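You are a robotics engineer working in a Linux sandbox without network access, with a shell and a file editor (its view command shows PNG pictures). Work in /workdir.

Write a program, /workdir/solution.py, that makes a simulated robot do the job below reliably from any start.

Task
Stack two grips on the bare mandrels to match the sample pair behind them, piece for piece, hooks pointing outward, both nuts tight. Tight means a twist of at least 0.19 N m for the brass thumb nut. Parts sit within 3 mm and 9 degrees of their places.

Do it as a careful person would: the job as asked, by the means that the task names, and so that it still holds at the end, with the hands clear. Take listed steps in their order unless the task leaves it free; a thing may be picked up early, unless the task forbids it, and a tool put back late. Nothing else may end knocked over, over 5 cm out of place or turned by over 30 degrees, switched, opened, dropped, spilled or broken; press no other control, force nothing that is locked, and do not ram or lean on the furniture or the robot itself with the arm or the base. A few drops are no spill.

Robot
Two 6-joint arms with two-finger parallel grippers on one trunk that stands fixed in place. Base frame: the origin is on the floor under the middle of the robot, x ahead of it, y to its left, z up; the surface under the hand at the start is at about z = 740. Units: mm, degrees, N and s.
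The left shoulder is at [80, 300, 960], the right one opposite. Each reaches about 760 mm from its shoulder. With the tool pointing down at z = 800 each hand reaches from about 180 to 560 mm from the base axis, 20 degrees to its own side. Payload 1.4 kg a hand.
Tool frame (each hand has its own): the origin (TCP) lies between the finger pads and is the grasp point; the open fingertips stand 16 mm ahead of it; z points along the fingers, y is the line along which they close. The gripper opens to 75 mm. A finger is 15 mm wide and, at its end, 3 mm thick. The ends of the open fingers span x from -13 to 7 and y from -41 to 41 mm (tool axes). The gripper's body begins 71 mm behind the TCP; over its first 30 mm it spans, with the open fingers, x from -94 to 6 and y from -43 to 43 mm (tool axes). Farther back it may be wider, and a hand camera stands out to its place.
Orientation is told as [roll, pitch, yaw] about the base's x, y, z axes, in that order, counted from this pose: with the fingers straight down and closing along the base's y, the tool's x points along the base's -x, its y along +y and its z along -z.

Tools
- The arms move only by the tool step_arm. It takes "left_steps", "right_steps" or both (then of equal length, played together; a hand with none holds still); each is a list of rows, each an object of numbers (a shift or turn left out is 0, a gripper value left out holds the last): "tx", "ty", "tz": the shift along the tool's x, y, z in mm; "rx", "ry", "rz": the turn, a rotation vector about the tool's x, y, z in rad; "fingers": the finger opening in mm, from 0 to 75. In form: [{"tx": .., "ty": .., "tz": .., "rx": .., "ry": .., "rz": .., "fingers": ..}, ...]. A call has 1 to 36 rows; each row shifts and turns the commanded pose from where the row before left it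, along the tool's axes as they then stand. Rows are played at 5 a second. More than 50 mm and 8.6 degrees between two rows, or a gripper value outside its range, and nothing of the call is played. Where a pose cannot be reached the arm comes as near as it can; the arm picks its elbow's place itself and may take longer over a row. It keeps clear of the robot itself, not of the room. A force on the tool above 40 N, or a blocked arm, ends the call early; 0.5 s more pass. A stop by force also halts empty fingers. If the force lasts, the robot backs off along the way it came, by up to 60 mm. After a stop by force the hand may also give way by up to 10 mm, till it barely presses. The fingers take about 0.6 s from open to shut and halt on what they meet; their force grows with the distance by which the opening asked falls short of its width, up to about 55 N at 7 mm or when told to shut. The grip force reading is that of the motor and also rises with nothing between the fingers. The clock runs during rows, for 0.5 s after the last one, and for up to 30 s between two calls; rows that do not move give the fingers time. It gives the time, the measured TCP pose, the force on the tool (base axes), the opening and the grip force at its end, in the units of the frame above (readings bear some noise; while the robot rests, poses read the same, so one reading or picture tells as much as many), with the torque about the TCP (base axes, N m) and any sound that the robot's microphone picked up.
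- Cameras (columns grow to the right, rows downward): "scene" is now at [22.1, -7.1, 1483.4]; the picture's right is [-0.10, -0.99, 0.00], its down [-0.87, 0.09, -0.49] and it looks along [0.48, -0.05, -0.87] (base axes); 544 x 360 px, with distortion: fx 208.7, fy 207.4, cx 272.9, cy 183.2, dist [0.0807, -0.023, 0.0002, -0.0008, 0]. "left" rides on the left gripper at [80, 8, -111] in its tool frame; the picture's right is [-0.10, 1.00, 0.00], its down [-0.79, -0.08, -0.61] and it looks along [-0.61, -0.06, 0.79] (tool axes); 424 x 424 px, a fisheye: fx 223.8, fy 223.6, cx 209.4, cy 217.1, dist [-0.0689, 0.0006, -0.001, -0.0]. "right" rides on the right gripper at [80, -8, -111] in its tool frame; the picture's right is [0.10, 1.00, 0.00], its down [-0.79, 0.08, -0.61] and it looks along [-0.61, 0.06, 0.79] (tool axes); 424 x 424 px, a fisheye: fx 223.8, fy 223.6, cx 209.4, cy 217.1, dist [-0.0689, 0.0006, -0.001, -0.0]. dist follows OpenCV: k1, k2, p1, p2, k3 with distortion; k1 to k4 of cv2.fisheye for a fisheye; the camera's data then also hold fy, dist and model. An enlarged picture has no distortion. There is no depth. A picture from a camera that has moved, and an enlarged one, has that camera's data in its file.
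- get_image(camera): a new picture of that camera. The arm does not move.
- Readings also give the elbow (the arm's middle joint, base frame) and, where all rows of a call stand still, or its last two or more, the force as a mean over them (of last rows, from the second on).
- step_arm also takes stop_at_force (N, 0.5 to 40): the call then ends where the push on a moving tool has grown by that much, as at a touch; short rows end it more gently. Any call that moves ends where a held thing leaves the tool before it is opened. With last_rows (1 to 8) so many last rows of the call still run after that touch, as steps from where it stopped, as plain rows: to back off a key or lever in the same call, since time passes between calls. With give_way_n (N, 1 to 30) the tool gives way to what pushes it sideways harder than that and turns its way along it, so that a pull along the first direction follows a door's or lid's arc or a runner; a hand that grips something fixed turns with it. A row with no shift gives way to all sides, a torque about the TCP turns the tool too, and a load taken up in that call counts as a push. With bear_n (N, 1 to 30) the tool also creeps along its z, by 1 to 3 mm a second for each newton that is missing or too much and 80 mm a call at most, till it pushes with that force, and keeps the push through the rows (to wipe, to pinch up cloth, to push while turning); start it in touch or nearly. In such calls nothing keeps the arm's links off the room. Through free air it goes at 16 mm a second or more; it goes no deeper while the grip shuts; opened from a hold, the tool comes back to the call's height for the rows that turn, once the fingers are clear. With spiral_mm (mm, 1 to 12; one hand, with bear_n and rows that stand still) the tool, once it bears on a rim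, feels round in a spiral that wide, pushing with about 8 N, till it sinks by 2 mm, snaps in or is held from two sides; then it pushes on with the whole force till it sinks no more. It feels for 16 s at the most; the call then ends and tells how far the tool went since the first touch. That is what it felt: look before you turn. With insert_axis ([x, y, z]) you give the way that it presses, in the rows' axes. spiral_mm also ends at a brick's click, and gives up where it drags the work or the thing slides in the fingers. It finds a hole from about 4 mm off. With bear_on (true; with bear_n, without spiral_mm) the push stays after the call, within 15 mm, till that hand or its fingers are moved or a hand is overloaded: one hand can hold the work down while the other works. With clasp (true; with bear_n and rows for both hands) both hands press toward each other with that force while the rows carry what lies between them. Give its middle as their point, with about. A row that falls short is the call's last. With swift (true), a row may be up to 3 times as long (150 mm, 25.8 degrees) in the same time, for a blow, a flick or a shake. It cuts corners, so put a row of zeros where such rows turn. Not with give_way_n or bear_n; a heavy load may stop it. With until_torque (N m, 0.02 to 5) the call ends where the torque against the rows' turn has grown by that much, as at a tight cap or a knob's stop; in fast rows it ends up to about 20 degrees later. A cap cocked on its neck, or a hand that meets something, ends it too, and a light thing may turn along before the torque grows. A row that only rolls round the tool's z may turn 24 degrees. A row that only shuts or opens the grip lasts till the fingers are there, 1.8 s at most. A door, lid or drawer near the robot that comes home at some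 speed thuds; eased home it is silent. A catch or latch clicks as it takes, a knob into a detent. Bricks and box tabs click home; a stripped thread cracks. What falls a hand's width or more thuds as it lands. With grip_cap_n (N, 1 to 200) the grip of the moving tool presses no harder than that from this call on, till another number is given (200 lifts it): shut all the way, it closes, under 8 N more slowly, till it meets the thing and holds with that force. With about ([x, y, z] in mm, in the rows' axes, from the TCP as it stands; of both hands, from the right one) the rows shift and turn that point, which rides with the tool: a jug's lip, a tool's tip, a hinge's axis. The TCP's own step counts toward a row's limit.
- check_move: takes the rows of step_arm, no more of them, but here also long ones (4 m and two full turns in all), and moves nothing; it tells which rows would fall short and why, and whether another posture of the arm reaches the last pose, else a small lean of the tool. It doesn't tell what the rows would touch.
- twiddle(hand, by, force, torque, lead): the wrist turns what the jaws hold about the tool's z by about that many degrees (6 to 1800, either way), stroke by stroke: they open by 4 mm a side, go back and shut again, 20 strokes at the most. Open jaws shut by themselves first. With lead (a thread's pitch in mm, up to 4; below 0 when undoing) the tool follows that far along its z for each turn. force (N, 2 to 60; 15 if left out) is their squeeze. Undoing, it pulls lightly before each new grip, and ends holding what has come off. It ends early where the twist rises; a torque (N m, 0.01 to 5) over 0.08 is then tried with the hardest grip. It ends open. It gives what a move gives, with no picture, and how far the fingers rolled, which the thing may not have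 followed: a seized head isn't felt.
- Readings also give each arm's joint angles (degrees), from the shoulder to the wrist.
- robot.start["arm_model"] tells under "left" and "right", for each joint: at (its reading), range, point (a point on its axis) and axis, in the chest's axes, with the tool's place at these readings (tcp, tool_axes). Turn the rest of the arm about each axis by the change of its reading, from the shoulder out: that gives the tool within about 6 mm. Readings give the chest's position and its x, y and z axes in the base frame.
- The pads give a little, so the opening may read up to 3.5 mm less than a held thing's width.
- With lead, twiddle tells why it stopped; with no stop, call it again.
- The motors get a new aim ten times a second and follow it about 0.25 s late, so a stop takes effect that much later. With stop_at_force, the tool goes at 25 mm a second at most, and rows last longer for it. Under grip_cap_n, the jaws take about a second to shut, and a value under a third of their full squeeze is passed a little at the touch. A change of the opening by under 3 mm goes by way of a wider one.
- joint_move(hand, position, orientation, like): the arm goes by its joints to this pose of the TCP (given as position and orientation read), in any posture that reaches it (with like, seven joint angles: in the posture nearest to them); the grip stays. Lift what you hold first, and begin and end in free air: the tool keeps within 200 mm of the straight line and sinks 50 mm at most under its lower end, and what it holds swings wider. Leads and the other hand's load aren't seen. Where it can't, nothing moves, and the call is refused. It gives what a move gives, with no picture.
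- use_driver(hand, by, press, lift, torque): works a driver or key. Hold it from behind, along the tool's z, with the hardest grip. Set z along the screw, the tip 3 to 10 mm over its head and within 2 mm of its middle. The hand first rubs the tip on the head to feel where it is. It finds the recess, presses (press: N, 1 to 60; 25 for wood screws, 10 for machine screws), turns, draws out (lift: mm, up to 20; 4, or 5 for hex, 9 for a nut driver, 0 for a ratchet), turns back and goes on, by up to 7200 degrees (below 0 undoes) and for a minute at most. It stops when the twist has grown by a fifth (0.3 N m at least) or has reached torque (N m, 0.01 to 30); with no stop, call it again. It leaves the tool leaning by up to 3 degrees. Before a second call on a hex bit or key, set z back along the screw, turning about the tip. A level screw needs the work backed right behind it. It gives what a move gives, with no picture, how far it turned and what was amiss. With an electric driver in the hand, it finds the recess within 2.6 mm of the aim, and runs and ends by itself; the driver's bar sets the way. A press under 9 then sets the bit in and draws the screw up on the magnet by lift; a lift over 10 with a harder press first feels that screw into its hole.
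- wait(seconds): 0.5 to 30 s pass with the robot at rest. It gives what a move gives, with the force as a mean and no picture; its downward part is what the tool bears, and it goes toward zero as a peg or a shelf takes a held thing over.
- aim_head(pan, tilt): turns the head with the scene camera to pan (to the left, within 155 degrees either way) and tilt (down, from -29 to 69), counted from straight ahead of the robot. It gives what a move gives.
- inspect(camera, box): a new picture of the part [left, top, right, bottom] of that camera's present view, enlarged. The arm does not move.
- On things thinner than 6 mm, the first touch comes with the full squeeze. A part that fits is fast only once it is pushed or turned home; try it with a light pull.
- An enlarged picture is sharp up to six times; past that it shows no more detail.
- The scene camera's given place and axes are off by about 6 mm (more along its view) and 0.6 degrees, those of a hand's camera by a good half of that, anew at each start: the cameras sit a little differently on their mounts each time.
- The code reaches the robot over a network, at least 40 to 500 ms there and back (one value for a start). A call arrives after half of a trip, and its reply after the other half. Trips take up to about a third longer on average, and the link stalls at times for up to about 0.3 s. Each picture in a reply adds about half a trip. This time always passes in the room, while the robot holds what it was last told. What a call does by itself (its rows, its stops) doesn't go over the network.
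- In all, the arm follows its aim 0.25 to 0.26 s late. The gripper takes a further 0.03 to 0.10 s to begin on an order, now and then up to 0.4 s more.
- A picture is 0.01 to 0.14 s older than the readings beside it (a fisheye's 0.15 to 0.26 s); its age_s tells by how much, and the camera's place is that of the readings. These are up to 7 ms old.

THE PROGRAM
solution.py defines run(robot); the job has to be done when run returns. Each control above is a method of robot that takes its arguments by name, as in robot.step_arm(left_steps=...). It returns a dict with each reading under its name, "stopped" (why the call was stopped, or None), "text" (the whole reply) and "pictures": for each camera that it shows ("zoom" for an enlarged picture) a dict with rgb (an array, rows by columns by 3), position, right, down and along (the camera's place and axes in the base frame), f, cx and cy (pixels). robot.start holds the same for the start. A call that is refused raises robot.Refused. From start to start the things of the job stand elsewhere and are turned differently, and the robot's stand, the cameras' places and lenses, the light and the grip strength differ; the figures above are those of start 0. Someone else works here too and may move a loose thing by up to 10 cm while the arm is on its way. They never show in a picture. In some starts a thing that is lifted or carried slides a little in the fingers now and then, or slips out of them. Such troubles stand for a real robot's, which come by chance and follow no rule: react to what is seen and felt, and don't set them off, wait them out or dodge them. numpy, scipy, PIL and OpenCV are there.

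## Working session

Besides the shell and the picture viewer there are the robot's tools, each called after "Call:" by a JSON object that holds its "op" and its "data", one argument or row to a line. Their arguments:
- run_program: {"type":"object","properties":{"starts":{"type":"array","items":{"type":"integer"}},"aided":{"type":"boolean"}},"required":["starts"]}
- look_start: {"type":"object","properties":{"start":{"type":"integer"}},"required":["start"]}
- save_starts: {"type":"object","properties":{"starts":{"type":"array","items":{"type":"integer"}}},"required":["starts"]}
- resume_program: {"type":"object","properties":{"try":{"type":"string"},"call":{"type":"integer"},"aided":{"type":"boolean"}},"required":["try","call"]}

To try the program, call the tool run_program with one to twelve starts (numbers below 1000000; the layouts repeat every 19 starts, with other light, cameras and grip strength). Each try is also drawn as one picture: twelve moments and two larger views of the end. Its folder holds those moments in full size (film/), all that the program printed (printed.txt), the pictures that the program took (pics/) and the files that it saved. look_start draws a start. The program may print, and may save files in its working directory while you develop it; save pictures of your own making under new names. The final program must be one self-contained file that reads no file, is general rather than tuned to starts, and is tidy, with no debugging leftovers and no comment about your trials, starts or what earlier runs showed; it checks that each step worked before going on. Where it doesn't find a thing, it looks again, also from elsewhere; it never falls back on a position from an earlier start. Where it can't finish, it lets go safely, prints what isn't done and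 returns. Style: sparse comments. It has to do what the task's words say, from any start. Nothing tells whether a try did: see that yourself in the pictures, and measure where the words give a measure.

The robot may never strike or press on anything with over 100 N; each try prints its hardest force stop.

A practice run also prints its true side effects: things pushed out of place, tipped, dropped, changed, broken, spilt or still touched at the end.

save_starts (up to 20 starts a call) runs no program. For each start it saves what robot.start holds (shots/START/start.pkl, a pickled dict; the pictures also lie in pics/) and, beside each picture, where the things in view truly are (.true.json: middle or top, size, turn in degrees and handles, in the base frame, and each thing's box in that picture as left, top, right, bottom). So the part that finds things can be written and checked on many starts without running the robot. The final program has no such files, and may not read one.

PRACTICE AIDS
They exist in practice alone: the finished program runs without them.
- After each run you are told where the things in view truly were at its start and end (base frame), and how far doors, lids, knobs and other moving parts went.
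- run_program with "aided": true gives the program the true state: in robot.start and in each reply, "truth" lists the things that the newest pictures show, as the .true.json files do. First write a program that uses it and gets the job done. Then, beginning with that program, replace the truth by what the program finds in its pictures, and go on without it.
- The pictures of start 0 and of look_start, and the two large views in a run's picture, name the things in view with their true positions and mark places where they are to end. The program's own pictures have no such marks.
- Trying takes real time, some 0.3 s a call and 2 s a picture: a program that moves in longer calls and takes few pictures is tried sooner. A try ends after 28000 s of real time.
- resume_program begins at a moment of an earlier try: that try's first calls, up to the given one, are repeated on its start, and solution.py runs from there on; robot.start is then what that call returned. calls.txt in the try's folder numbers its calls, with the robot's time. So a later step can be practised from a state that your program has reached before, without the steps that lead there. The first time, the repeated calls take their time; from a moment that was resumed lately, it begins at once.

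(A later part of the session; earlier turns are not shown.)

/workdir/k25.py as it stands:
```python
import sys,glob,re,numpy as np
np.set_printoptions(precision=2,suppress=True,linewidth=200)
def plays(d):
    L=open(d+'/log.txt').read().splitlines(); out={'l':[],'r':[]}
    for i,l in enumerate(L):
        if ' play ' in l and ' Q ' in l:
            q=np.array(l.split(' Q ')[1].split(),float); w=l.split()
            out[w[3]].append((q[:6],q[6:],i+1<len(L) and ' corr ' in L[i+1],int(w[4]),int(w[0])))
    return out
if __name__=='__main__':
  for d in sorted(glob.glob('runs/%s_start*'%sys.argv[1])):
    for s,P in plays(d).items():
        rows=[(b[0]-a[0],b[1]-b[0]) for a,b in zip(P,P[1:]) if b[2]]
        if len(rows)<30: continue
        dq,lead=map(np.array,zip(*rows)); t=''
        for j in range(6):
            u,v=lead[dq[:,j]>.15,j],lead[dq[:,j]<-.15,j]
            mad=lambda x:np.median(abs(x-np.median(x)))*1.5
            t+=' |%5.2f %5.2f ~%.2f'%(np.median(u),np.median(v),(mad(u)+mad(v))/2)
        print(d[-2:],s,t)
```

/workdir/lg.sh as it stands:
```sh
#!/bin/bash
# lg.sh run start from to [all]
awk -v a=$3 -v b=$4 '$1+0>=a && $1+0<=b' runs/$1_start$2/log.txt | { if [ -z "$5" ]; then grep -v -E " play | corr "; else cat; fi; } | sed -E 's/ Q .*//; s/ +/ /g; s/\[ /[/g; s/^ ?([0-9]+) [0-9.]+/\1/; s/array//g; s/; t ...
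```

```bash
cd /workdir && cat src/k_job.py src/x_dev.py src/x_go.py src/x_drop.py src/x_tq.py smoke.py
```

```text
class Job:
    def __init__(self, robot):
        self.bench = Bench(robot)
        self.hands = {side: Hand(robot, side, self.bench) for side in SIDES}
        self.arms = [hand.arm for hand in self.hands.values()]

    def use(self, arm=None):
        """Park the hands, but for that of the given arm."""
        for hand in self.hands.values():
            if hand.arm is not arm:
                hand.park()
        return self.hands[arm.side] if arm else None

    def prepare(self):
        for hand in self.hands.values():
            hand.arm.find_fingers()
            hand.arm.jump(park_pose(hand.side))
            hand.parked = True
        if not any(self.bench.find_plates(*head) for head in ((0, 58), (20, 52), (-20, 52), (0, 45))):
            raise Trouble("the fixture and the sample were not found")
        self.bench.survey()
        for arm in self.arms:
            self.use(arm).get_bearings()

    def takers(self, thing):
        """The grasps that bring a thing straight to the stack that needs its kind soonest."""
        stacks = [s for s in self.bench.stacks if thing.kind in s.wanted]
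        stack = min(stacks, key=lambda s: s.wanted.index(thing.kind), default=None)
        return direct_grasps(self.bench.room(thing, stack), self.arms, stack, thing) if stack else []

    def restaging(self, thing, takers):
        """The cheapest grasp for moving a thing to a better spot, and its cost."""
        bench, ways = self.bench, [(NO_WAY, None)]
        room, later = bench.room(thing), bench.room(thing, finished=True)
        for arm in self.arms:
            for cost, grasp in cheapest(any_grasps([arm], thing), lambda g: g.weigh(room)):
                ways.append((cost + 4 + put_down(later, bench.plate, arm, thing, grasp.H, takers)[0], grasp))
        return min(ways, key=lambda w: w[0])

    def restage(self, thing):
        takers = self.takers(thing)
        cost, grasp = self.restaging(thing, takers)
        if cost < NO_WAY and self.use(grasp.arm).pick(grasp):
            self.use(grasp.arm).put(takers)
        return cost < NO_WAY

    def options(self, stack, thing):
        """The best way to start bringing a thing to a stack: its cost, the grasp, and who is to take over."""
        room = self.bench.room(thing)
        direct = direct_grasps(self.bench.room(thing, stack), self.arms, stack, thing)
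        cost, grasp = (cheapest(direct, lambda g: g.weigh(room)) or [(NO_WAY, None)])[0]
        if cost > 5 + min((g.cost for g in direct), default=0):
            return min((cost, grasp, None), (*self.restaging(thing, direct), direct), key=lambda w: w[0])
        return cost, grasp, None

    def grasp_cost(self, thing, room, limit=NO_WAY):
        return (cheapest(any_grasps(self.arms, thing), lambda g: g.weigh(room), limit=limit) or [(NO_WAY,)])[0][0]

    def clear_early(self):
        """Move a thing that the growing stacks would put out of reach; tell whether there was one."""
        bench = self.bench
        now, later = Room(bench.fixed()), Room(bench.fixed(finished=True))
        for thing in bench.things:
            if thing.checked is not thing.T and np.linalg.norm((thing.T - bench.plate)[:2, 3]) < 260:
                cost = self.grasp_cost(thing, later, 16)
                if cost > 8 and cost > self.grasp_cost(thing, now, 16) + 5 and self.restage(thing):
                    return True
            thing.checked = thing.T
        return False

    def make_way(self, thing):
        """Move what hinders grasping a thing, or else draw the thing away; tell whether that was done."""
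        bench = self.bench
        for other in sorted(bench.things, key=lambda t: np.linalg.norm(t.middle - thing.middle))[1:5]:
            room = Room(bench.fixed() + [(t.body, t.T) for t in bench.things if t not in (thing, other)])
            if self.grasp_cost(thing, room, 25) < NO_WAY and self.restage(other):
                return True
        way = drag_way(bench.room(thing), self.arms, thing)
        if way:
            self.use(way[0]).drag(thing, *way[1:])
        return way is not None

    def step(self):
        bench = self.bench
        for stack in bench.stacks:
            if not stack.wanted and not stack.tight:
                stroke = nut_stroke(bench.room(None, stack), self.arms, stack)
                if stroke is None:
                    raise Trouble(f"the {stack.side} nut cannot be turned")
                return self.use(stroke[0]).screw(stack, *stroke[1:])
        if self.clear_early():
            return None
        pairs = [(stack, thing) for stack in bench.stacks for thing in bench.things if stack.wanted[:1] == [thing.kind]]
        if not pairs:
            raise Trouble("the next piece is not to be seen")
        cost, grasp, takers, stack = min(((*self.options(*pair), pair[0]) for pair in pairs), key=lambda c: c[0])
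        if cost == NO_WAY:
            if not any(self.make_way(thing) for _, thing in pairs):
                raise Trouble("there is no way to get the next piece")
            return None
        hand = self.use(grasp.arm)
        if hand.pick(grasp) and (takers or not hand.thread(stack)):
            hand.put(takers or self.takers(hand.thing))
        return None

    def recover(self):
        """Empty the hands, take them out of the way and look at the bench again."""
        for hand in self.hands.values():
            hand.arm.play([hand.arm.aim] * 2)
            if hand.holds():
                hand.put(self.takers(hand.thing))
            elif not hand.parked:
                hand.let_go()
        self.use()
        self.bench.survey()

    def work(self):
        troubles, upset = 0, False
        while troubles < 25 and not all(stack.tight for stack in self.bench.stacks):
            try:
                if upset:
                    self.recover()
                    upset = False
                self.step()
            except (Trouble, self.bench.robot.Refused) as trouble:
                print(f"Trouble: {trouble}.")
                troubles, upset = troubles + 1, True
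        self.use()


import pickle, time, os, traceback, io
np.set_printoptions(precision=1,suppress=True,linewidth=220)
LAST=[None]; LOGF=open('log.txt','w'); CALLS=[0]; NOW=[0.0]; TRUTH=[None]; NS=[0]; T0=time.time()
_print=print
def log(*a): _print('%4d %6.1f'%(CALLS[0],NOW[0]),*a,file=LOGF,flush=True)
def print(*a): pass
def bgr(a): return np.ascontiguousarray(a[:,:,::-1])
def snap(tag,view,items):
    NS[0]+=1; im=bgr((255*(view.rgb/255)**.7).astype(np.uint8))
    for b,T in items:
        for u in view.outline(b,T)[1]: x,y=np.round(u).astype(int); im[y,x]=(0,255,0)
    cv2.putText(im,'%d c%d %s'%(NS[0],CALLS[0],tag),(3,14),0,.45,(0,255,255),1); cv2.imwrite('d%04d.jpg'%NS[0],im,[cv2.IMWRITE_JPEG_QUALITY,85]); return 'd%04d'%NS[0]
class Proxy:
    def __init__(s,r): s.r=r; s.start=r.start; s.Refused=r.Refused
    def __getattr__(s,n):
        f=getattr(s.r,n)
        def g(**k):
            CALLS[0]+=1; r=f(**k); NOW[0]=r.get('t',NOW[0]); TRUTH[0]=r.get('truth') or TRUTH[0]
            LAST[0]=r
            if r.get('sound') or r.get('stopped'): log('   !!',r.get('sound'),r.get('stopped'))
            return r
        return g
def wrapm(cls,name,before=None,after=None):
    f=getattr(cls,name)
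    def g(self,*a,**k):
        if before: before(self,*a,**k)
        r=f(self,*a,**k)
        if after: after(r,self,*a,**k)
        return r
    setattr(cls,name,g)
def state(A): return 'T %s lag %s %s F %s Mz %.2f w %.1f'%(A.T[:3,3],A.read[:3,3]-A.aim[:3,3],np.degrees(logm(A.read[:3,:3]@A.aim[:3,:3].T)),A.force,A.torque[2],A.width)+' Q '+' '.join('%.2f'%v for X in (A.read,A.aim) for v in joints_for(A.side,X)[0])
wrapm(Arm,'play',after=lambda r,A,aims,**k: aims and log('      play',A.side[0],len(aims),state(A)))
FITS=[]
_refine=refine
def refine(views,body,T,*a,**k):
    f=_refine(views,body,T,*a,**k); f.views,f.body=views,body; FITS.append(f); del FITS[:-30]; return f
_locate=locate
LOC=[None]
def locate(*a,**k): LOC[0]=f=_locate(*a,**k); return f
def sd(f): return np.sqrt(np.diag(np.linalg.inv(f.info/9+1e-6*np.eye(6))))
def a_fix(r,B,arm,*a,**k):
    f=FITS[-1]; log('   fixture',r,'%.2f'%f.score,'off',offset(B.plate,f.T),[snap('fix',v,[(f.body,f.T)]) for v in PRE])
PRE=[]
_learn=Arm.learn
def learn(self,fit,*a,**k): return _learn(self,fit,*a,**k)
def a_fix(r,B,arm,*a,**k):
    f=FITS[-1]; log('   fixture',r,'%.2f'%f.score,'off',offset(B.plate,f.T),[snap('fix',v,[(f.body,f.T)]) for v in f.views])
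wrapm(Bench,'sight_fixture',after=a_fix)
OLD=[None]
def a_thing(r,B,arm,thing,*a,**k):
    f=LOC[0]; log('   see',thing.name,r,'%.2f'%f.score,'off',offset(OLD[0],f.T),'->',offset(OLD[0],thing.T)[[0,1,5]],snap(thing.name,f.views[0],[(f.body,f.T)]))
wrapm(Bench,'sight_thing',lambda B,arm,thing,*a,**k:OLD.__setitem__(0,thing.T),a_thing)
_held=Hand.sight_held
def sight_held(h,*a,**k):
    H=h.H; LOC[0]=None
    try: return _held(h,*a,**k)
    finally:
        if LOC[0]: log('   held %.2f'%LOC[0].score,'moved',offset(H,h.H),snap('held',LOC[0].views[0],[(h.thing.body,h.arm.T@h.H)]))
Hand.sight_held=sight_held
wrapm(Hand,'pick',lambda h,g:log('PICK',h.side,g.thing.name,g.thing.T[:2,3],'%.0f'%yaw_of(g.thing.T),g.style,g.play,'way',g.way))
wrapm(Hand,'put',lambda h,*a:log('PUT',h.thing.name),lambda r,h,*a:log('   put at',h.bench.things[-1].T[:2,3]))
wrapm(Hand,'thread',lambda h,s:log('THREAD',h.thing.name,s.side),lambda r,h,s:log('   threaded',r))
wrapm(Hand,'sink',after=lambda r,h,s,*a,**k:log('   sunk',r,h.off_tip(s)))
wrapm(TipGuess,'best',after=lambda r,g:log('   aside',r))
wrapm(TipGuess,'missed',lambda g,a:log('   MISS',a))
wrapm(Hand,'catch_tip',after=lambda r,h,s,*a:log('   caught',r,h.off_tip(s)))
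def a_piece(r,B,arm,s,k):
    f=max(FITS[-3:],key=lambda f:f.score); log('   piece',s.kinds[k],r and round(r,1),'%.2f'%f.score,'len %d'%f.length,offset(s.piece(k)[1],f.T),snap('piece',f.views[0],[(f.body,f.T)]))
wrapm(Bench,'sight_piece',after=a_piece)
wrapm(Hand,'screw',lambda h,s,*a:log('SCREW',h.side,s.side,a))
wrapm(Hand,'drag',lambda h,t,*a:log('DRAG',h.side,t.name,a[0][:3,3],a[1][:3,3]))
wrapm(Trouble,'__init__',lambda e,m:log('TROUBLE',m))
wrapm(Hand,'let_go',lambda h:log('   let go',h.thing and (h.arm.T@h.H)[:3,3]))
wrapm(Arm,'correct',after=lambda r,A,T,*a,**k:log('      corr',A.T[:3,3]-T[:3,3]))
wrapm(Hand,'stroke',after=lambda r,h,s,*a:log('   stroke',r,a[-3:],'gap %.2f'%s.nut_gap))
wrapm(Bench,'survey',after=lambda r,B:log('SURVEY',len(B.things),[(t.name,*t.T[:2,3].astype(int).tolist(),int(t.merit)) for t in B.things]))
def save(job):
    B=job.bench
    d=dict(plate=B.plate,sample=B.sample,scene=(B.scene.lens.__dict__,B.scene.C),stacks=[s.__dict__ for s in B.stacks],samples=[s.__dict__ for s in B.samples],things=[(t.kind,t.T) for t in B.things],
           hands={s:(h.parked,{k:v for k,v in h.arm.__dict__.items() if k not in('robot','slack','lens')},h.arm.lens.__dict__,h.arm.slack.__dict__) for s,h in job.hands.items()})
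    pickle.dump(d,open('s%04d.pkl'%CALLS[0],'wb'))
def make(cls,d): o=cls.__new__(cls); o.__dict__.update(d); return o
def load(robot,fn):
    d=pickle.load(open(fn,'rb')); job=make(Job,{}); B=job.bench=Bench(robot); B.plate,B.sample=d['plate'],d['sample']
    B.scene=make(View,dict(lens=make(Lens,d['scene'][0]),C=d['scene'][1],screens=[]))
    B.stacks=[make(Stack,s) for s in d['stacks']]; B.samples=[make(Stack,s) for s in d['samples']]; B.things=[Thing(*t) for t in d['things']]; job.hands={}
    for s,(parked,a,lens,slack) in d['hands'].items():
        arm=make(Arm,dict(a,robot=robot,lens=make(Lens,lens),slack=make(Slack,slack)))
        job.hands[s]=make(Hand,dict(arm=arm,side=s,bench=B,thing=None,H=None,parked=parked,way_out=[],tips_found={s:[] for s in SIDES}))
    job.arms=[h.arm for h in job.hands.values()]; CALLS[0]=int(fn[-8:-4]); return job
wrapm(Job,'step',lambda j:(save(j),log('STEP real %.0f'%(time.time()-T0),[s.count for s in j.bench.stacks])))
def verdict():
    out=[]
    for y in sorted({round(t['centre'][1]/10) for t in TRUTH[0] if 'ferrule' in t['name']}):
        out.append(' '.join('%s%d'%(''.join(w[:2] for w in t['name'].split()[::2]),t['centre'][2]-756) for t in sorted(TRUTH[0],key=lambda t:t['centre'][2]) if abs(t['centre'][1]-10*y)<20 and t['centre'][2]>760))
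    return out
def run(robot):
    robot=Proxy(robot); job=Job(robot); log(os.getcwd())
    try:
        job.prepare(); job.work()
    except Exception: log('CRASH',traceback.format_exc())
    log('END real %.0f'%(time.time()-T0),[(s.count,s.tight) for s in job.bench.stacks])
def drops(robot):
    job=Job(robot); job.prepare(); B=job.bench; rng=np.random.default_rng(int(os.getcwd()[-2:]))
    for rnd in range(2):
        for t in [t for t in B.things if t.shape!='ring']:
            try:
                g=cheapest(any_grasps(job.arms,t),lambda g:g.weigh(B.room(t)),limit=20)
                if not g: continue
                h=job.use(g[0][1].arm); arm=h.arm
                if not h.pick(g[0][1]): continue
                _,spot=put_down(B.room(finished=True),B.plate,arm,t,h.H,job.takers(t))
                z=rng.uniform(50,170); tilt=rng.choice([0,0,15,30]) if rnd==0 else rng.choice([20,35,45]); G=spot.T@at(z=z)@inv(h.H); G=G@pose(rot('y',tilt*(1 if tilt_of(G)<155 else -1)))
                while arm.margin(G)<8 and z>30: G=shifted(G,-10*UP); z-=10
                h.travel(G); v=rot('z',rng.uniform(0,360))@[18,0,0]
                arm.opening=arm.width+5; arm.play([shifted(arm.aim,v*k) for k in (1,2,3)])
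                log('DROP',t.name,'z %.0f tilt %d'%(z,tilt),spot.T[:2,3]); t.T=shifted(spot.T,v); B.things.append(t); h.thing=None
            except Trouble: job.recover()
        job.use(); log('TILES',CALLS[0]); B.survey(); arm=job.arms[0]; robot.get_image(camera='scene'); pickle.dump((TRUTH[0],B.plate,B.sample),open('truth%d.pkl'%rnd,'wb')); save(job)
_run=run
def run(robot):
    if os.getcwd()[-2:] not in ('40','41','42'): return _run(robot)
    try: drops(Proxy(robot))
    except Exception: log('CRASH',traceback.format_exc())
_tighten=Hand.tighten
def tighten(h,stack,lean,first,last):
    met=_tighten(h,stack,lean,first,last)
    if met:
        arm=h.arm; h.take_nut(stack,lean,first,200); y0=yaw_of(arm.read); out=[]
        for k in range(0,15):
            arm.follow([nut_grip(stack,first-k,lean)]); mz=arm.torque[2]; arm.robot.get_image(camera=h.side)
            y=[t['yaw'] for t in TRUTH[0] or [] if 'nut' in t['name'] and np.linalg.norm(t['centre'][:2]-stack.foot[:2,3])<5]
            out.append('%.1f/%.2f/%s'%(wrap(y0-yaw_of(arm.read)),mz,'%.1f'%y[0] if y else '-'))
            if mz>.7: break
        log('TQ',*out); arm.set_fingers(42.); h.turn_nut(stack,lean,first-k,first,8)
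    return met
Hand.tighten=tighten
import pickle,runpy,os,glob,ast,builtins,sys
src=open('/workdir/solution.py').read(); tree=ast.parse(src)
os.makedirs('/tmp/smoke',exist_ok=True); os.chdir('/tmp/smoke')
g=runpy.run_path('/workdir/solution.py')
bound={n.id for n in ast.walk(tree) if isinstance(n,ast.Name) and not isinstance(n.ctx,ast.Load)}|{n.arg for n in ast.walk(tree) if isinstance(n,ast.arg)}|{n.name for n in ast.walk(tree) if isinstance(n,(ast.FunctionDef,ast.ExceptHandler))}
print('undefined:',{n.id for n in ast.walk(tree) if isinstance(n,ast.Name)}-bound-set(g)-set(dir(builtins)))
attrs={n.attr for n in ast.walk(tree) if isinstance(n,ast.Attribute) and isinstance(n.value,ast.Name) and n.value.id in('self','arm','bench','hand','stack','thing') and isinstance(n.ctx,ast.Load)}
known={n.attr for n in ast.walk(tree) if isinstance(n,ast.Attribute) and not isinstance(n.ctx,ast.Load)}|{n.name for n in ast.walk(tree) if isinstance(n,ast.FunctionDef)}|bound
print('unknown attrs:',attrs-known)
class Done(BaseException): pass
class R:
    class Refused(Exception): pass
    start=pickle.load(open(sorted(glob.glob('/workdir/shots/*/start.pkl'))[0],'rb')); n=0
    def __getattr__(s,name):
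        def f(**k):
            R.n+=1
            if R.n>5: raise Done
            return dict(s.start,stopped=None,pictures=dict(s.start['pictures'],zoom=s.start['pictures'].get(k.get('camera'))))
        return f
try: g['run'](R())
except Done: print('smoke ok')
if os.path.exists('log.txt'): print(open('log.txt').read()[-600:])
```

```bash
cd /workdir && W=170 ./lg.sh 029 33 0 260 | grep -v -E "fixture|aside|held|sunk|let go" | head -120
```

```text
0 /workdir/runs/029_start33
14 SURVEY 17 [('dark long block', 359, -246, 65), ('brass ferrule', 370, 290, 54), ('dark pommel', 598, -83, 53), ('steel ferrule', 356, 83, 52), ('red ring', 487, -402, 
27 STEP real 124 [0, 0]
29 PICK left brass ring [528.5 138. ] 90 (270, 10, 3.0, 0) 10 way (([0., 0., 12.]), ([-2.3, 0. , 33.1]))
31 see brass ring False 0.32 off [-2.6 -3.3 1.3 -0.2 0. -14.1] -> [0. 0. 0.] d0007
31 TROUBLE the brass ring is not where it was
41 SURVEY 17 [('dark long block', 359, -246, 65), ('brass ferrule', 370, 290, 54), ('dark pommel', 598, -83, 53), ('steel ferrule', 356, 83, 53), ('red ring', 487, -402, 
41 STEP real 237 [0, 0]
41 PICK left brass ring [528.5 138. ] 90 (270, 10, 3.0, 0) 10 way (([0., 0., 12.]), ([-2.3, 0. , 33.1]))
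43 see brass ring False 0.30 off [-3.5 -3.6 0.9 -0.1 -0. -11.4] -> [0. 0. 0.] d0008
43 TROUBLE the brass ring is not where it was
53 SURVEY 17 [('dark long block', 359, -246, 65), ('brass ferrule', 370, 290, 54), ('dark pommel', 598, -83, 53), ('steel ferrule', 356, 83, 52), ('red ring', 487, -402, 
53 STEP real 312 [0, 0]
53 PICK left brass ring [528.5 138. ] 90 (255, 10, 3.0, 4) 10 way (([0., 0., 12.]), ([-2.2, 0.6, 33.1]))
55 see brass ring False 0.33 off [-2.9 -3.2 1.7 -0.1 -0.1 -15.5] -> [0. 0. 0.] d0009
55 TROUBLE the brass ring is not where it was
65 SURVEY 17 [('dark long block', 359, -246, 64), ('brass ferrule', 370, 290, 54), ('dark pommel', 598, -83, 53), ('steel ferrule', 356, 83, 53), ('red ring', 487, -402, 
65 STEP real 382 [0, 0]
65 PICK left brass ferrule [370.6 290.5] 166 (180, 30, 4.5, 0) 10 way (([0., 0., 12.]), ([0. , 0. , 39.4]))
67 see brass ferrule True 0.61 off [-3.2 2.3 -1.6 0.1 -1.1 -1.3] -> [-2.1 1.2 -1.3] d0010
69 see brass ferrule True 0.51 off [-0.7 -1.3 0.4 -0.5 -0.4 0.9] -> [-0.8 -1.4 0.8] d0011
76 THREAD brass ferrule left
85 caught True [1. 0.3 -10.6]
90 piece ('brass', 'ferrule') -2.0 0.42 len 61 [-1. 0.2 -2. -0. -0. 0.6] d0019
90 threaded True
90 STEP real 434 [1, 0]
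90 PICK left black ring [515.3 519. ] 76 (0, 30, 3.0, 0) 10 way (([0., 0., 12.]), ([0. , 0. , 32.9]))
93 see black ring True 0.62 off [8. 3.9 1.5 0.1 -0. 0.6] -> [5.2 1.8 0.6] d0020
96 see black ring True 0.56 off [-1.1 -0.7 0.3 0.3 0. 0.1] -> [-1. -0.7 0.1] d0021
101 THREAD black ring left
110 caught True [-0.3 -0.2 -12.7]
115 piece ('black', 'ring') -0.7 0.45 len 58 [0.1 -1.3 -0.7 0. -0. 0.8] d0029
115 threaded True
115 STEP real 477 [2, 0]
115 PICK left white ring [318.4 -147. ] 60 (180, 30, 3.0, 0) 10 way (([0., 0., 12.]), ([0. , 0. , 32.9]))
117 see white ring False 0.14 off [-3.8 -18.3 1.7 -0. -0. 1.8] -> [0. 0. 0.] d0030
117 TROUBLE the white ring is not where it was
128 SURVEY 15 [('brass ring', 528, 138, 100), ('dark long block', 359, -246, 64), ('dark pommel', 598, -83, 53), ('steel ferrule', 356, 83, 53), ('red ring', 487, -402, 5
128 STEP real 538 [2, 0]
128 PICK left white ring [587.9 105.7] 19 (0, 30, 3.0, 0) 10 way (([-6.6, -2.2, 12. ]), ([-18. , -6.2, 32.9]))
130 see white ring True 0.60 off [6.1 1. 0.5 0.2 0.4 5.2] -> [5.1 0.8 5.3] d0031
133 see white ring True 0.53 off [0.1 -0.8 0.4 0.2 0.2 -0.6] -> [0.1 -0.8 -0.6] d0032
137 THREAD white ring left
147 caught True [-2.5 0.5 -12. ]
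152 piece ('white', 'ring') -0.1 0.66 len 58 [-0.4 0.2 -0.1 -0. -0. -0.1] d0040
152 threaded True
152 STEP real 592 [3, 0]
153 PICK right steel ferrule [357. 83.6] 108 (0, 35, 4.5, 0) 10 way (([0., 0., 12.]), ([0. , 0. , 39.7]))
155 see steel ferrule True 0.57 off [9.6 -1.6 4.5 0.8 -1.2 2.6] -> [6.9 -0. 2.8] d0041
158 see steel ferrule True 0.59 off [-1. -0.6 0.1 1.5 -1. -0.6] -> [-0.9 -0.5 -0.6] d0042
163 THREAD steel ferrule right
176 caught True [-1.1 -1.1 -11.5]
181 piece ('steel', 'ferrule') 2.9 0.35 len 90 [0.1 -1.6 2.9 0. 0. -0. ] d0050
181 threaded True
181 STEP real 630 [3, 1]
181 PICK right red ring [487.7 -402.1] 61 (0, 40, 3.0, 0) 10 way (([0., 0., 12.]), ([0. , 0. , 33.6]))
183 see red ring True 0.57 off [-1.9 -10.2 -1.2 -0.1 0.4 -2.3] -> [-1.6 -6.8 -2.3] d0051
186 see red ring True 0.51 off [-0.2 -0. 0.9 -0.1 0.2 -0.2] -> [0.1 0.1 -0.2] d0052
192 THREAD red ring right
202 caught True [-2.7 -1.2 -11.5]
207 piece ('red', 'ring') 0.1 0.50 len 58 [-0.5 -0.7 0.1 0. -0. -0.6] d0060
207 threaded True
207 STEP real 666 [3, 2]
208 PICK left dark long block [359.1 -246.1] 131 (180, 40, 10.0, 0) 5 way (([-6.7, 7.6, 12. ]), ([-32.5, 36.9, 58.6]))
210 see dark long block True 0.70 off [-4.8 4.1 3.4 -0.4 0.1 1.1] -> [-3.6 2.6 1. ] d0061
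213 see dark long block True 0.70 off [1.3 -2.7 0. -0.5 -0. 0.3] -> [1.4 -2.5 0.3] d0062
219 THREAD dark long block left
227 caught True [-3.2 0.4 -14.2]
232 piece ('dark', 'long block') None 0.23 len 103 [0. 0.1 0.1 -0. 0. -0.2] d0070
232 TROUBLE the dark long block is not on its mandrel
242 SURVEY 12 [('brass ring', 528, 138, 100), ('dark pommel', 598, -83, 53), ('black ring', 369, -68, 51), ('pale pommel', 498, 379, 50), ('black ring', 457, -230, 49), (
242 STEP real 753 [3, 2]
242 PICK left pale short block [336. 442.8] 80 (0, 20, 7.0, 0) 10 way (([0., 0., 12.]), ([0. , 0. , 48.7]))
244 see pale short block True 0.55 off [1.2 1.6 -1.1 0.2 0.2 1.4] -> [1.3 1.3 1.4] d0071
246 see pale short block True 0.41 off [-0. 0.8 -0.8 0.5 0.2 0.9] -> [-0.1 0.9 0.9] d0072
250 PUT pale short block
256 put at [312.9 54.8]
256 STEP real 819 [3, 2]
258 PICK right pale short block [312.9 54.8] -90 (180, 40, 7.0, 0) 10 way (([0., 0., 12.]), ([0. , 0. , 49.6]))
260 see pale short block True 0.47 off [-9.7 0.2 -1.1 -0. -0.2 0.3] -> [-8.3 -0.5 0.3] d0075
```

```bash
cd /workdir && W=170 ./lg.sh 029 39 640 675; tail -12 runs/029_start40/log.txt | cut -c1-200; python3 k25.py 029
```

```text
640 fixture True 0.49 off [-1.5 0.9 1.8 0.7 0.2 0.4] ['d0196', 'd0197']
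640 aside [0.8 -0.2]
642 held 0.39 moved [-0.2 -0.6 -0.6 0.2 0.2 2.3] d0198
643 fixture True 0.46 off [-0.4 -0.2 -0.2 0.2 0.1 -0. ] ['d0199', 'd0200']
647 MISS [0.3 -0.1]
647 aside [0.8 -1. ]
649 held 0.41 moved [1. 0.5 1.7 -0.8 0.8 -0.4] d0201
650 fixture True 0.46 off [-0.2 0.6 -0. 0.3 0.2 0.1] ['d0202', 'd0203']
652 caught True [1.7 0. -10.7]
655 sunk True [-1. 0.7 -33.5]
656 sunk True [-0. 0.4 -34.7]
656 let go [446.8 228.5 865.3]
659 piece ('pale', 'pommel') -1.0 0.42 len 82 [-0.1 -0.3 -1. 0. 0. -0.7] d0204
659 threaded True
659 STEP real 1340 [9, 7]
659 PICK left brass nut [555.2 -78.4] -0 (330, 35, 3.5, 0) 10 way (([0., 0., 12.]), ([-10.1, 5.9, 36.7]))
661 see brass nut True 0.58 off [-3. -2.9 3.6 -0. -0. 0. ] -> [-3. -2.3 -0. ] d0205
663 see brass nut True 0.50 off [0.7 -1.3 1.6 -0.2 -0.3 0. ] -> [0.7 -1.2 -0. ] d0206
668 held 0.68 moved [-0.5 -0.3 -0. -0.2 -0.4 0. ] d0207
668 THREAD brass nut right
670 held 0.74 moved [1.7 1.5 7.1 12.5 12.3 -0. ] d0208
671 fixture True 0.46 off [-0.4 -0.3 0.1 -0.4 -0. 0.5] ['d0209', 'd0210']
671 threaded False
671 PUT brass nut
671 TROUBLE no room to put the brass nut down
672 PUT brass nut
672 TROUBLE no room to put the brass nut down
673 PUT brass nut
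673 TROUBLE no room to put the brass nut down
674 PUT brass nut
674 TROUBLE no room to put the brass nut down
675 PUT brass nut
675 TROUBLE no room to put the brass nut down
    try: drops(Proxy(robot))
         ~~~~~^^^^^^^^^^^^^^
  File "solution.py", line 2049, in drops
    if not h.pick(g[0][1]): continue
           ~~~~~~^^^^^^^^^
  File "solution.py", line 1952, in g
    r=f(self,*a,**k)
  File "solution.py", line 1630, in pick
    bench.things.remove(thing)
    ~~~~~~~~~~~~~~~~~~~^^^^^^^
ValueError: list.remove(x): x not in list

29 l  | 0.14 -0.02 ~0.12 | 0.42 -0.44 ~0.32 | 0.25  0.07 ~0.55 |-0.21 -0.43 ~0.50 | 0.49 -0.16 ~0.27 | 0.20 -0.21 ~0.32
29 r  | 0.06 -0.05 ~0.11 | 0.35 -0.43 ~0.26 | 0.11 -0.17 ~0.42 |-0.00 -0.37 ~0.38 | 0.32 -0.08 ~0.22 | 0.19 -0.01 ~0.25
32 l  | 0.11 -0.08 ~0.10 | 0.48 -0.23 ~0.26 | 0.02 -0.28 ~0.32 | 0.11 -0.17 ~0.34 | 0.25 -0.31 ~0.18 | 0.10 -0.12 ~0.24
32 r  | 0.11 -0.06 ~0.09 | 0.40 -0.38 ~0.27 | 0.14 -0.31 ~0.42 | 0.27 -0.34 ~0.37 | 0.22 -0.23 ~0.21 | 0.18 -0.08 ~0.22
33 l  | 0.02 -0.11 ~0.11 | 0.49 -0.36 ~0.25 | 0.05 -0.30 ~0.32 | 0.20 -0.15 ~0.29 | 0.35 -0.29 ~0.20 | 0.07 -0.29 ~0.22
33 r  | 0.02 -0.14 ~0.09 | 0.32 -0.27 ~0.22 |-0.04 -0.40 ~0.42 | 0.14 -0.15 ~0.28 | 0.14 -0.29 ~0.19 | 0.13 -0.05 ~0.24
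35 l  | 0.06 -0.06 ~0.10 | 0.33 -0.37 ~0.27 | 0.14 -0.19 ~0.41 |-0.02 -0.38 ~0.40 | 0.21 -0.24 ~0.20 | 0.11 -0.22 ~0.29
35 r  |-0.01 -0.07 ~0.15 | 0.45 -0.47 ~0.23 | 0.00 -0.41 ~0.51 | 0.30 -0.23 ~0.36 | 0.13 -0.22 ~0.14 | 0.25 -0.14 ~0.16
36 l  | 0.00 -0.29 ~0.21 | 0.46 -0.35 ~0.31 | 0.04 -0.53 ~0.41 | 0.25 -0.17 ~0.35 | 0.17 -0.26 ~0.15 | 0.01 -0.28 ~0.28
36 r  |-0.03 -0.26 ~0.10 | 0.44 -0.33 ~0.33 | 0.18 -0.32 ~0.62 |-0.17 -0.50 ~0.54 | 0.27 -0.14 ~0.19 | 0.25  0.05 ~0.30
39 l  | 0.03 -0.09 ~0.11 | 0.40 -0.28 ~0.18 | 0.01 -0.38 ~0.30 | 0.25 -0.15 ~0.29 | 0.08 -0.34 ~0.16 | 0.12 -0.07 ~0.18
43 l  | 0.48  0.04 ~0.20 | 0.41 -0.41 ~0.30 | 0.35  0.00 ~0.45 |-0.16 -0.33 ~0.43 | 0.39 -0.11 ~0.20 | 0.01 -0.11 ~0.23
43 r  | 0.05 -0.06 ~0.13 | 0.28 -0.48 ~0.35 | 0.29 -0.06 ~0.53 |-0.15 -0.61 ~0.51 | 0.30 -0.09 ~0.18 |-0.02 -0.11 ~0.24
```

```bash
cd /workdir && python3 mont.py v/a.png 4 0.9 runs/029_start33/d0007.jpg runs/029_start33/d0030.jpg runs/029_start33/d0069.jpg runs/029_start33/d0070.jpg runs/029_start39/d0207.jpg runs/029_start39/d0208.jpg runs/029_start39/d0209.jpg runs/029_start33/d0050.jpg; W=400 ./lg.sh 029 33 0 800 | grep SURVEY | sed -n '1p;5p;6p;7p'
```

```text
14 SURVEY 17 [('dark long block', 359, -246, 65), ('brass ferrule', 370, 290, 54), ('dark pommel', 598, -83, 53), ('steel ferrule', 356, 83, 52), ('red ring', 487, -402, 52), ('black ring', 369, -68, 51), ('black ring', 514, 518, 50), ('brass nut', 726, -243, 49), ('pale pommel', 498, 379, 49), ('brass nut', 612, -242, 49), ('black ring', 457, -230, 49), ('pale short block', 336, 442, 48), ('white
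128 SURVEY 15 [('brass ring', 528, 138, 100), ('dark long block', 359, -246, 64), ('dark pommel', 598, -83, 53), ('steel ferrule', 356, 83, 53), ('red ring', 487, -402, 52), ('black ring', 369, -68, 51), ('black ring', 457, -230, 50), ('pale pommel', 498, 379, 50), ('brass nut', 726, -243, 49), ('brass nut', 612, -242, 49), ('white ring', 393, -207, 48), ('pale short block', 336, 442, 48), ('pale 
242 SURVEY 12 [('brass ring', 528, 138, 100), ('dark pommel', 598, -83, 53), ('black ring', 369, -68, 51), ('pale pommel', 498, 379, 50), ('black ring', 457, -230, 49), ('brass nut', 612, -242, 49), ('brass nut', 726, -243, 49), ('pale short block', 336, 442, 49), ('white ring', 393, -207, 49), ('pale short block', 717, 251, 44), ('red ring', 466, -82, 41), ('dark long block', 507, 121, 9)]
638 SURVEY 5 [('brass ring', 528, 138, 100), ('dark pommel', 598, -83, 53), ('black ring', 457, -230, 50), ('brass nut', 726, -243, 49), ('white ring', 393, -207, 48)]
```

View /workdir/v/a.png

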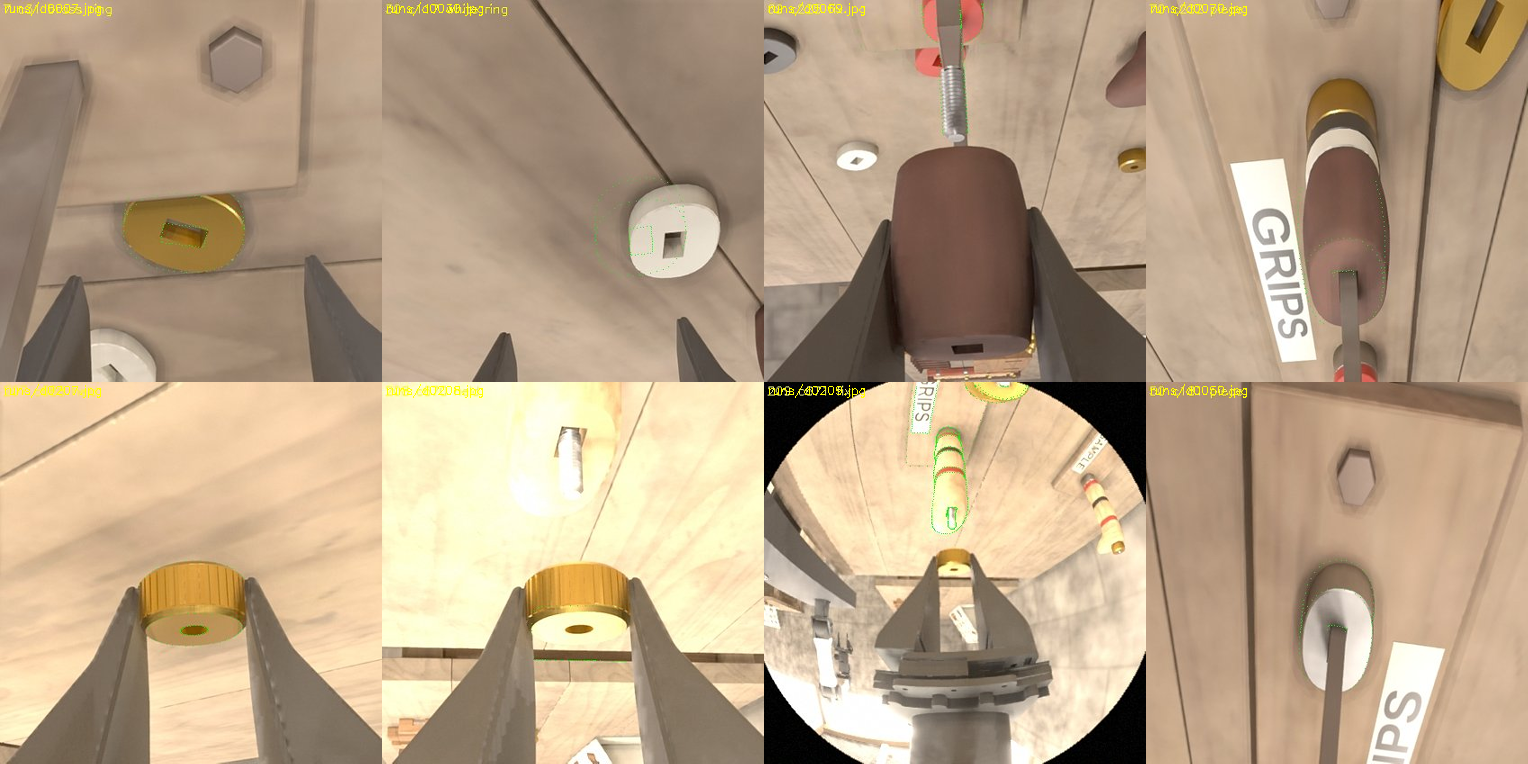

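```bash
cd /workdir && python3 mont.py v/a.png 2 1.7 runs/029_start39/d0207.jpg runs/029_start39/d0208.jpg; grep -n -A3 "^ 668 " runs/029_start39/log.txt | cut -c1-220 | head -20; cat mont.py; cat dev.py; ls runs/029_start39 | grep -v -E "^d0|^s0"; ls runs/029_start39/pics | tail -5
```

```text
1041: 668 1467.8    held 0.68 moved [-0.5 -0.3 -0.  -0.2 -0.4  0. ] d0207
1042: 668 1467.8 THREAD brass nut right
1043- 669 1473.5       play l 18 T [444.8 234.9 942.6] lag [-0.7  0.8 -0.5] [0.2 0.2 0.2] F [3.5 0.6 0.7] Mz 0.00 w 23.4 Q -0.21 20.74 90.55 60.63 57.67 -70.56 -0.16 20.77 90.45 60.59 57.49 -70.71
1044- 670 1473.5    held 0.74 moved [ 1.7  1.5  7.1 12.5 12.3 -0. ] d0208
1045- 671 1473.5    fixture True 0.46 off [-0.4 -0.3  0.1 -0.4 -0.   0.5] ['d0209', 'd0210']
import sys, cv2, numpy as np
def mont(files, out, cols=2, scale=1.0, label=True):
    ims=[cv2.imread(f) if isinstance(f,str) else f for f in files]
    ims=[cv2.resize(i,None,fx=scale,fy=scale,interpolation=cv2.INTER_CUBIC) if scale!=1 else i.copy() for i in ims]
    if label:
        for k,(i,f) in enumerate(zip(ims,files)):
            if isinstance(f,str): cv2.putText(i,'/'.join(f.split('/')[-3::2]),(3,12),0,0.4,(0,255,255),1)
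    h=max(i.shape[0] for i in ims); w=max(i.shape[1] for i in ims)
    rows=(len(ims)+cols-1)//cols
    M=np.zeros((rows*h,cols*w,3),np.uint8)
    for k,i in enumerate(ims):
        r,c=divmod(k,cols); M[r*h:r*h+i.shape[0],c*w:c*w+i.shape[1]]=i
    cv2.imwrite(out,M)
if __name__=='__main__':
    mont(sys.argv[4:],sys.argv[1],int(sys.argv[2]),float(sys.argv[3]))
def scatter(fn,panels,cols,xl,yl,w=240,h=170):
    import numpy as np, cv2
    rows=-(-len(panels)//cols); im=np.full((rows*h,cols*w,3),255,np.uint8)
    for k,(x,y,c,t) in enumerate(panels):
        o=im[k//cols*h:(k//cols+1)*h,k%cols*w:(k%cols+1)*w]; cv2.rectangle(o,(0,0),(w-1,h-1),(0,0,0),1)
        X=lambda v:int((v-xl[0])/(xl[1]-xl[0])*w); Y=lambda v:int(h-(v-yl[0])/(yl[1]-yl[0])*h)
        cv2.line(o,(X(0),0),(X(0),h),(200,200,200)); cv2.line(o,(0,Y(0)),(w,Y(0)),(200,200,200))
        for a,b,cc in zip(x,y,c): cv2.circle(o,(X(np.clip(a,*xl)),Y(np.clip(b,*yl))),2,[(0,0,255),(255,0,0),(0,160,0)][int(cc)],-1)
        cv2.putText(o,t,(3,12),0,.4,(0,0,0))
    cv2.imwrite(fn,im)
import glob, json, sys, pickle
for f in sorted(glob.glob('/workdir/src/[a-w]_*.py')): exec(compile(open(f).read(),f,'exec'))
exec(open('/workdir/src/x_base.py').read())
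from mont import mont
np.set_printoptions(precision=2,suppress=True,linewidth=200)
def loadpic(fn):
    p=json.load(open(fn.replace('.png','.json'))); p['rgb']=cv2.imread(fn)[:,:,::-1].copy(); return p
def bgr(a): return np.ascontiguousarray(a[:,:,::-1])
def rectify(pic,C,O,ex,ey,w,h,res):
    u,v=np.meshgrid((np.arange(int(w/res))+.5)*res-w/2,(np.arange(int(h/res))+.5)*res-h/2)
    X=np.asarray(O,float)+u[...,None]*np.asarray(ex,float)+v[...,None]*np.asarray(ey,float)
    uv=Lens(pic).project(apply(inv(C),X)).astype(np.float32)
    return bgr(cv2.remap(pic['rgb'],uv[...,0],uv[...,1],cv2.INTER_CUBIC))
def grid(im,res,step):
    h,w=im.shape[:2]; o=im.copy()
    for k in range(-40,41):
        x=int(round(w/2+k*step/res)); y=int(round(h/2+k*step/res))
        cv2.line(o,(x,0),(x,h),(255,255,0) if k else (0,0,255),1); cv2.line(o,(0,y),(w,y),(255,255,0) if k else (0,0,255),1)
    return cv2.addWeighted(im,.75,o,.25,0)
def draw(view,items,scale=1,gamma=1):
    im=bgr((255*(view.rgb/255)**gamma).astype(np.uint8)); im=cv2.resize(im,None,fx=scale,fy=scale,interpolation=cv2.INTER_CUBIC)
    for it in items:
        col=it[2] if len(it)>2 else (0,255,0)
        for u in view.outline(it[0],it[1])[1]:
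            x,y=np.round((u+.5)*scale-.5).astype(int); im[y:y+1+(scale>1),x:x+1+(scale>1)]=col
    return im
def shape_of(name):
    return 'nut' if 'nut' in name else 'pommel' if 'pommel' in name else 'ferrule' if 'ferrule' in name else 'long block' if 'dark grip' in name else 'short block' if 'pale grip' in name else 'ring'
def true_pose(t,hook=12.5):
    T=pose(rot('z',t['yaw']),t['centre'])
    return T@pose(None,[-hook if 'pommel' in t['name'] else 0,0,-t['size'][2]/2])
def fit_params(build,par,sig,obs,psig,iters=6,widths=(3,2,1.5,1.2,1,1),verbose=True):
    """build(par,k)->body ; obs = list of [views,T]; joint fit of shape parameters and poses"""
    names=list(par); x0=np.array([par[n] for n in names],float); x=x0.copy(); sg=np.array([sig.get(n,1.) for n in names]); anchors=[o[1] for o in obs]
    for it in range(iters):
        H=np.diag(1/sg**2); g=-(x-x0)/sg**2; wd=widths[min(it,len(widths)-1)]; sc=[]
        for k,o in enumerate(obs):
            b=build(dict(zip(names,x)),k); f=refine(o[0],b,o[1],psig,widths=(wd,wd),anchor=anchors[k]); o[1]=T=f.T; sc.append(f.score)
            bs=[build(dict(zip(names,x+0.05*e)),k) for e in np.eye(len(x))]
            Js=[];Jp=[];G=[];Ws=[]
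            for v in o[0]:
                P,uv,n,W=v.outline(b,T); gap,st=v.edge_offsets(uv,n,wd)
                Jp.append(np.stack([((v.pixels(apply(moved(T,.01*e),P))-uv)*n).sum(1)/.01 for e in np.eye(6)],1))
                cols=[]
                for b2 in bs:
                    P2,u2,n2,_=v.outline(b2,T); d,i=spatial.cKDTree(P2).query(P)
                    cols.append(np.where((d<.6)&(abs((n2[i]*n).sum(1))>.995),((u2[i]-uv)*n).sum(1)/.05,0).clip(-40,40))
                Js.append(np.stack(cols,1)); G.append(gap); Ws.append(W*st**2/(1+(gap/wd)**2)**2)
            Js,Jp,G,Ws=map(np.concatenate,(Js,Jp,G,Ws)); pr=np.diag(1/np.array(psig,float)**2)
            A=Jp.T@(Jp*Ws[:,None])+pr; B=Jp.T@(Js*Ws[:,None]); gp=Jp.T@(Ws*G)-pr@offset(anchors[k],T)
            H+=Js.T@(Js*Ws[:,None])-B.T@np.linalg.solve(A,B); g+=Js.T@(Ws*G)-B.T@np.linalg.solve(A,gp)
        x=x+np.linalg.solve(H,g)
    if verbose: print(' '.join('%s=%.2f(%.2f)'%a for a in zip(names,x,np.sqrt(np.diag(np.linalg.inv(H))))),'score %.3f'%np.mean(sc))
    return dict(zip(names,x))
calls.txt
film
film.png
log.txt
pics
printed.txt
solution.py
723_zoom.png
725_zoom.json
725_zoom.png
726_left.json
726_left.png
```

View /workdir/v/a.png

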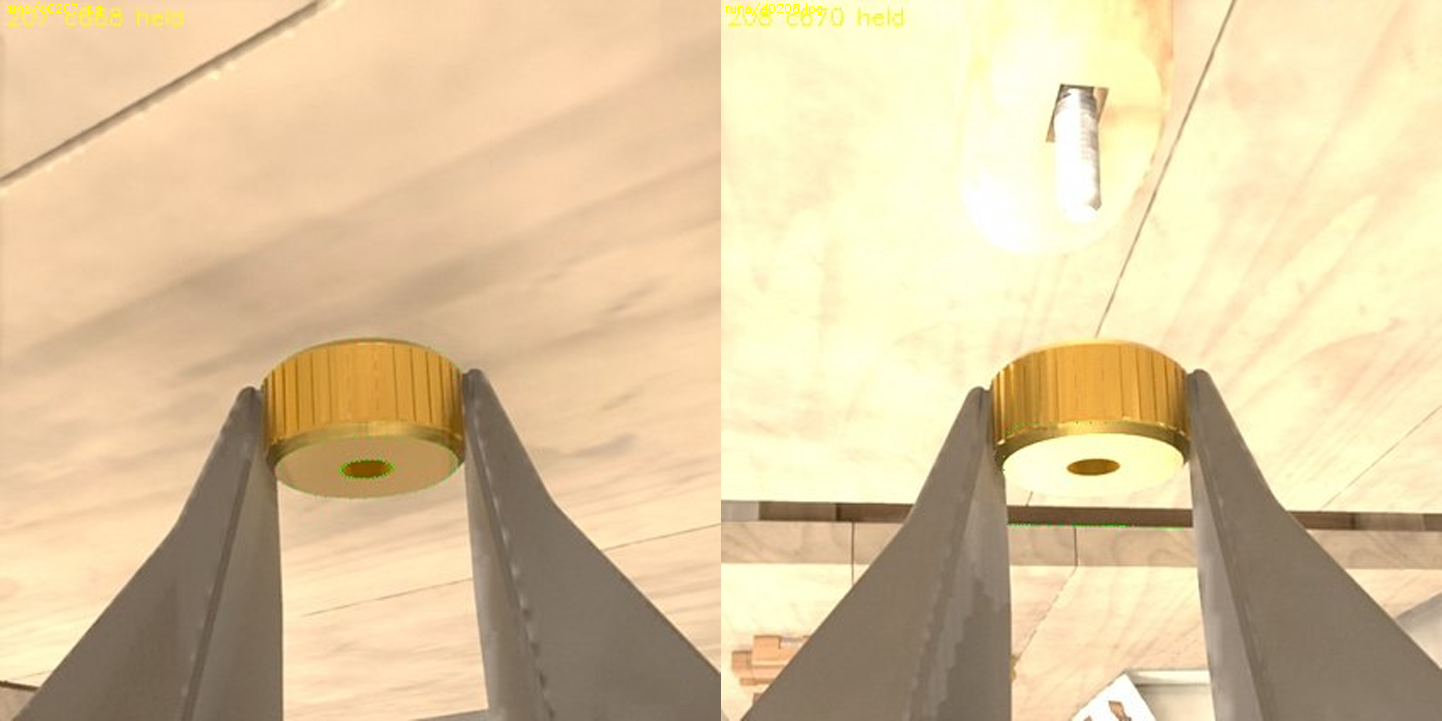

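```bash
cd /workdir && W=150 ./lg.sh 029 32 300 505 | grep -E "SCREW|stroke|STEP|piece|!!" | tail -42; head -c 600 runs/029_start32/calls.txt; ls runs/029_start32/*.pkl | tr '\n' ' ' | sed 's/runs.029_start32.//g'
```

```text
333 piece ('brass', 'nut') 0.5 0.49 len 103 [-0. -1.4 0.5 0.1 0. 0.1] d0123
333 STEP real 658 [0, 8]
333 SCREW right right (30, 95, -35)
341 stroke False (22, 7, 0.25) gap 5.64
345 stroke False (22, 7, 0.25) gap 5.28
349 stroke False (22, 7, 0.25) gap 4.92
354 stroke False (22, 7, 0.25) gap 4.56
358 stroke False (22, 7, 0.25) gap 4.19
362 stroke False (22, 7, 0.25) gap 3.83
368 stroke False (22, 7, 0.25) gap 3.47
372 stroke False (22, 7, 0.25) gap 3.11
376 stroke False (22, 7, 0.25) gap 2.75
380 stroke False (22, 7, 0.25) gap 2.39
385 stroke False (22, 7, 0.25) gap 2.03
389 stroke False (22, 7, 0.25) gap 1.67
393 stroke False (22, 7, 0.25) gap 1.30
397 stroke False (22, 7, 0.25) gap 0.94
401 stroke False (22, 7, 0.25) gap 0.58
409 stroke False (22, 7, 0.25) gap 0.22
413 stroke False (22, 7, 0.25) gap 0.00
417 stroke False (22, 7, 0.25) gap 0.00
422 stroke False (22, 7, 0.25) gap 0.00
426 stroke False (22, 7, 0.25) gap 0.00
430 stroke False (22, 7, 0.25) gap 0.00
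434 stroke False (22, 7, 0.25) gap 0.00
439 stroke False (22, 7, 0.25) gap 0.00
443 stroke False (22, 7, 0.25) gap 0.00
447 stroke False (22, 7, 0.25) gap 0.00
451 stroke False (22, 7, 0.25) gap 0.00
455 stroke False (22, 7, 0.25) gap 0.00
459 stroke False (22, 7, 0.25) gap 0.00
462 !! None stopped in row 6 (right hand): the torque grew by the amount asked
464 stroke True (22, 7, 0.25) gap 0.00
467 !! None stopped in row 8 (right hand): the torque grew by the amount asked
469 stroke True (200, 2, 0.45) gap 0.00
470 piece ('brass', 'nut') -0.1 0.47 len 48 [0.2 0. -0.1 0. 0.1 -0.1] d0125
1 0.2 s inspect
2 3.4 s joint_move
3 3.6 s inspect
4 6.1 s joint_move
5 7.5 s aim_head
6 7.7 s get_image
7 11.0 s inspect
8 12.0 s inspect
9 12.8 s inspect
10 14.7 s inspect
11 17.0 s inspect
12 20.4 s inspect
13 24.3 s inspect
14 29.2 s inspect
15 39.7 s step_arm
16 39.9 s get_image
17 43.7 s step_arm
18 43.9 s get_image
19 49.1 s step_arm
20 49.3 s get_image
21 56.0 s step_arm
22 62.0 s step_arm
23 62.2 s get_image
24 66.1 s step_arm
25 66.3 s get_image
26 71.8 s step_arm
27 72.0 s get_image
28 84.2 s step_arm
29 87.2 s step_arm
30 92.7 s step_arm
31 92.9 s inspect
32 94.5 s step_arm
33 94.7s0027.pkl s0044.pkl s0070.pkl s0124.pkl s0141.pkl s0164.pkl s0186.pkl s0203.pkl s0227.pkl s0250.pkl s0267.pkl s0291.pkl s0333.pkl s0506.pkl s0525.pkl s0549.pkl s0573.pkl s0596.pkl s0612.pkl s0645.pkl s0664.pkl s0687.pkl s0714.pkl s0730.pkl s0751.pkl s0758.pkl s0760.pkl s0775.pkl s0796.pkl s0810.pkl s0832.pkl s0861.pkl 
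```

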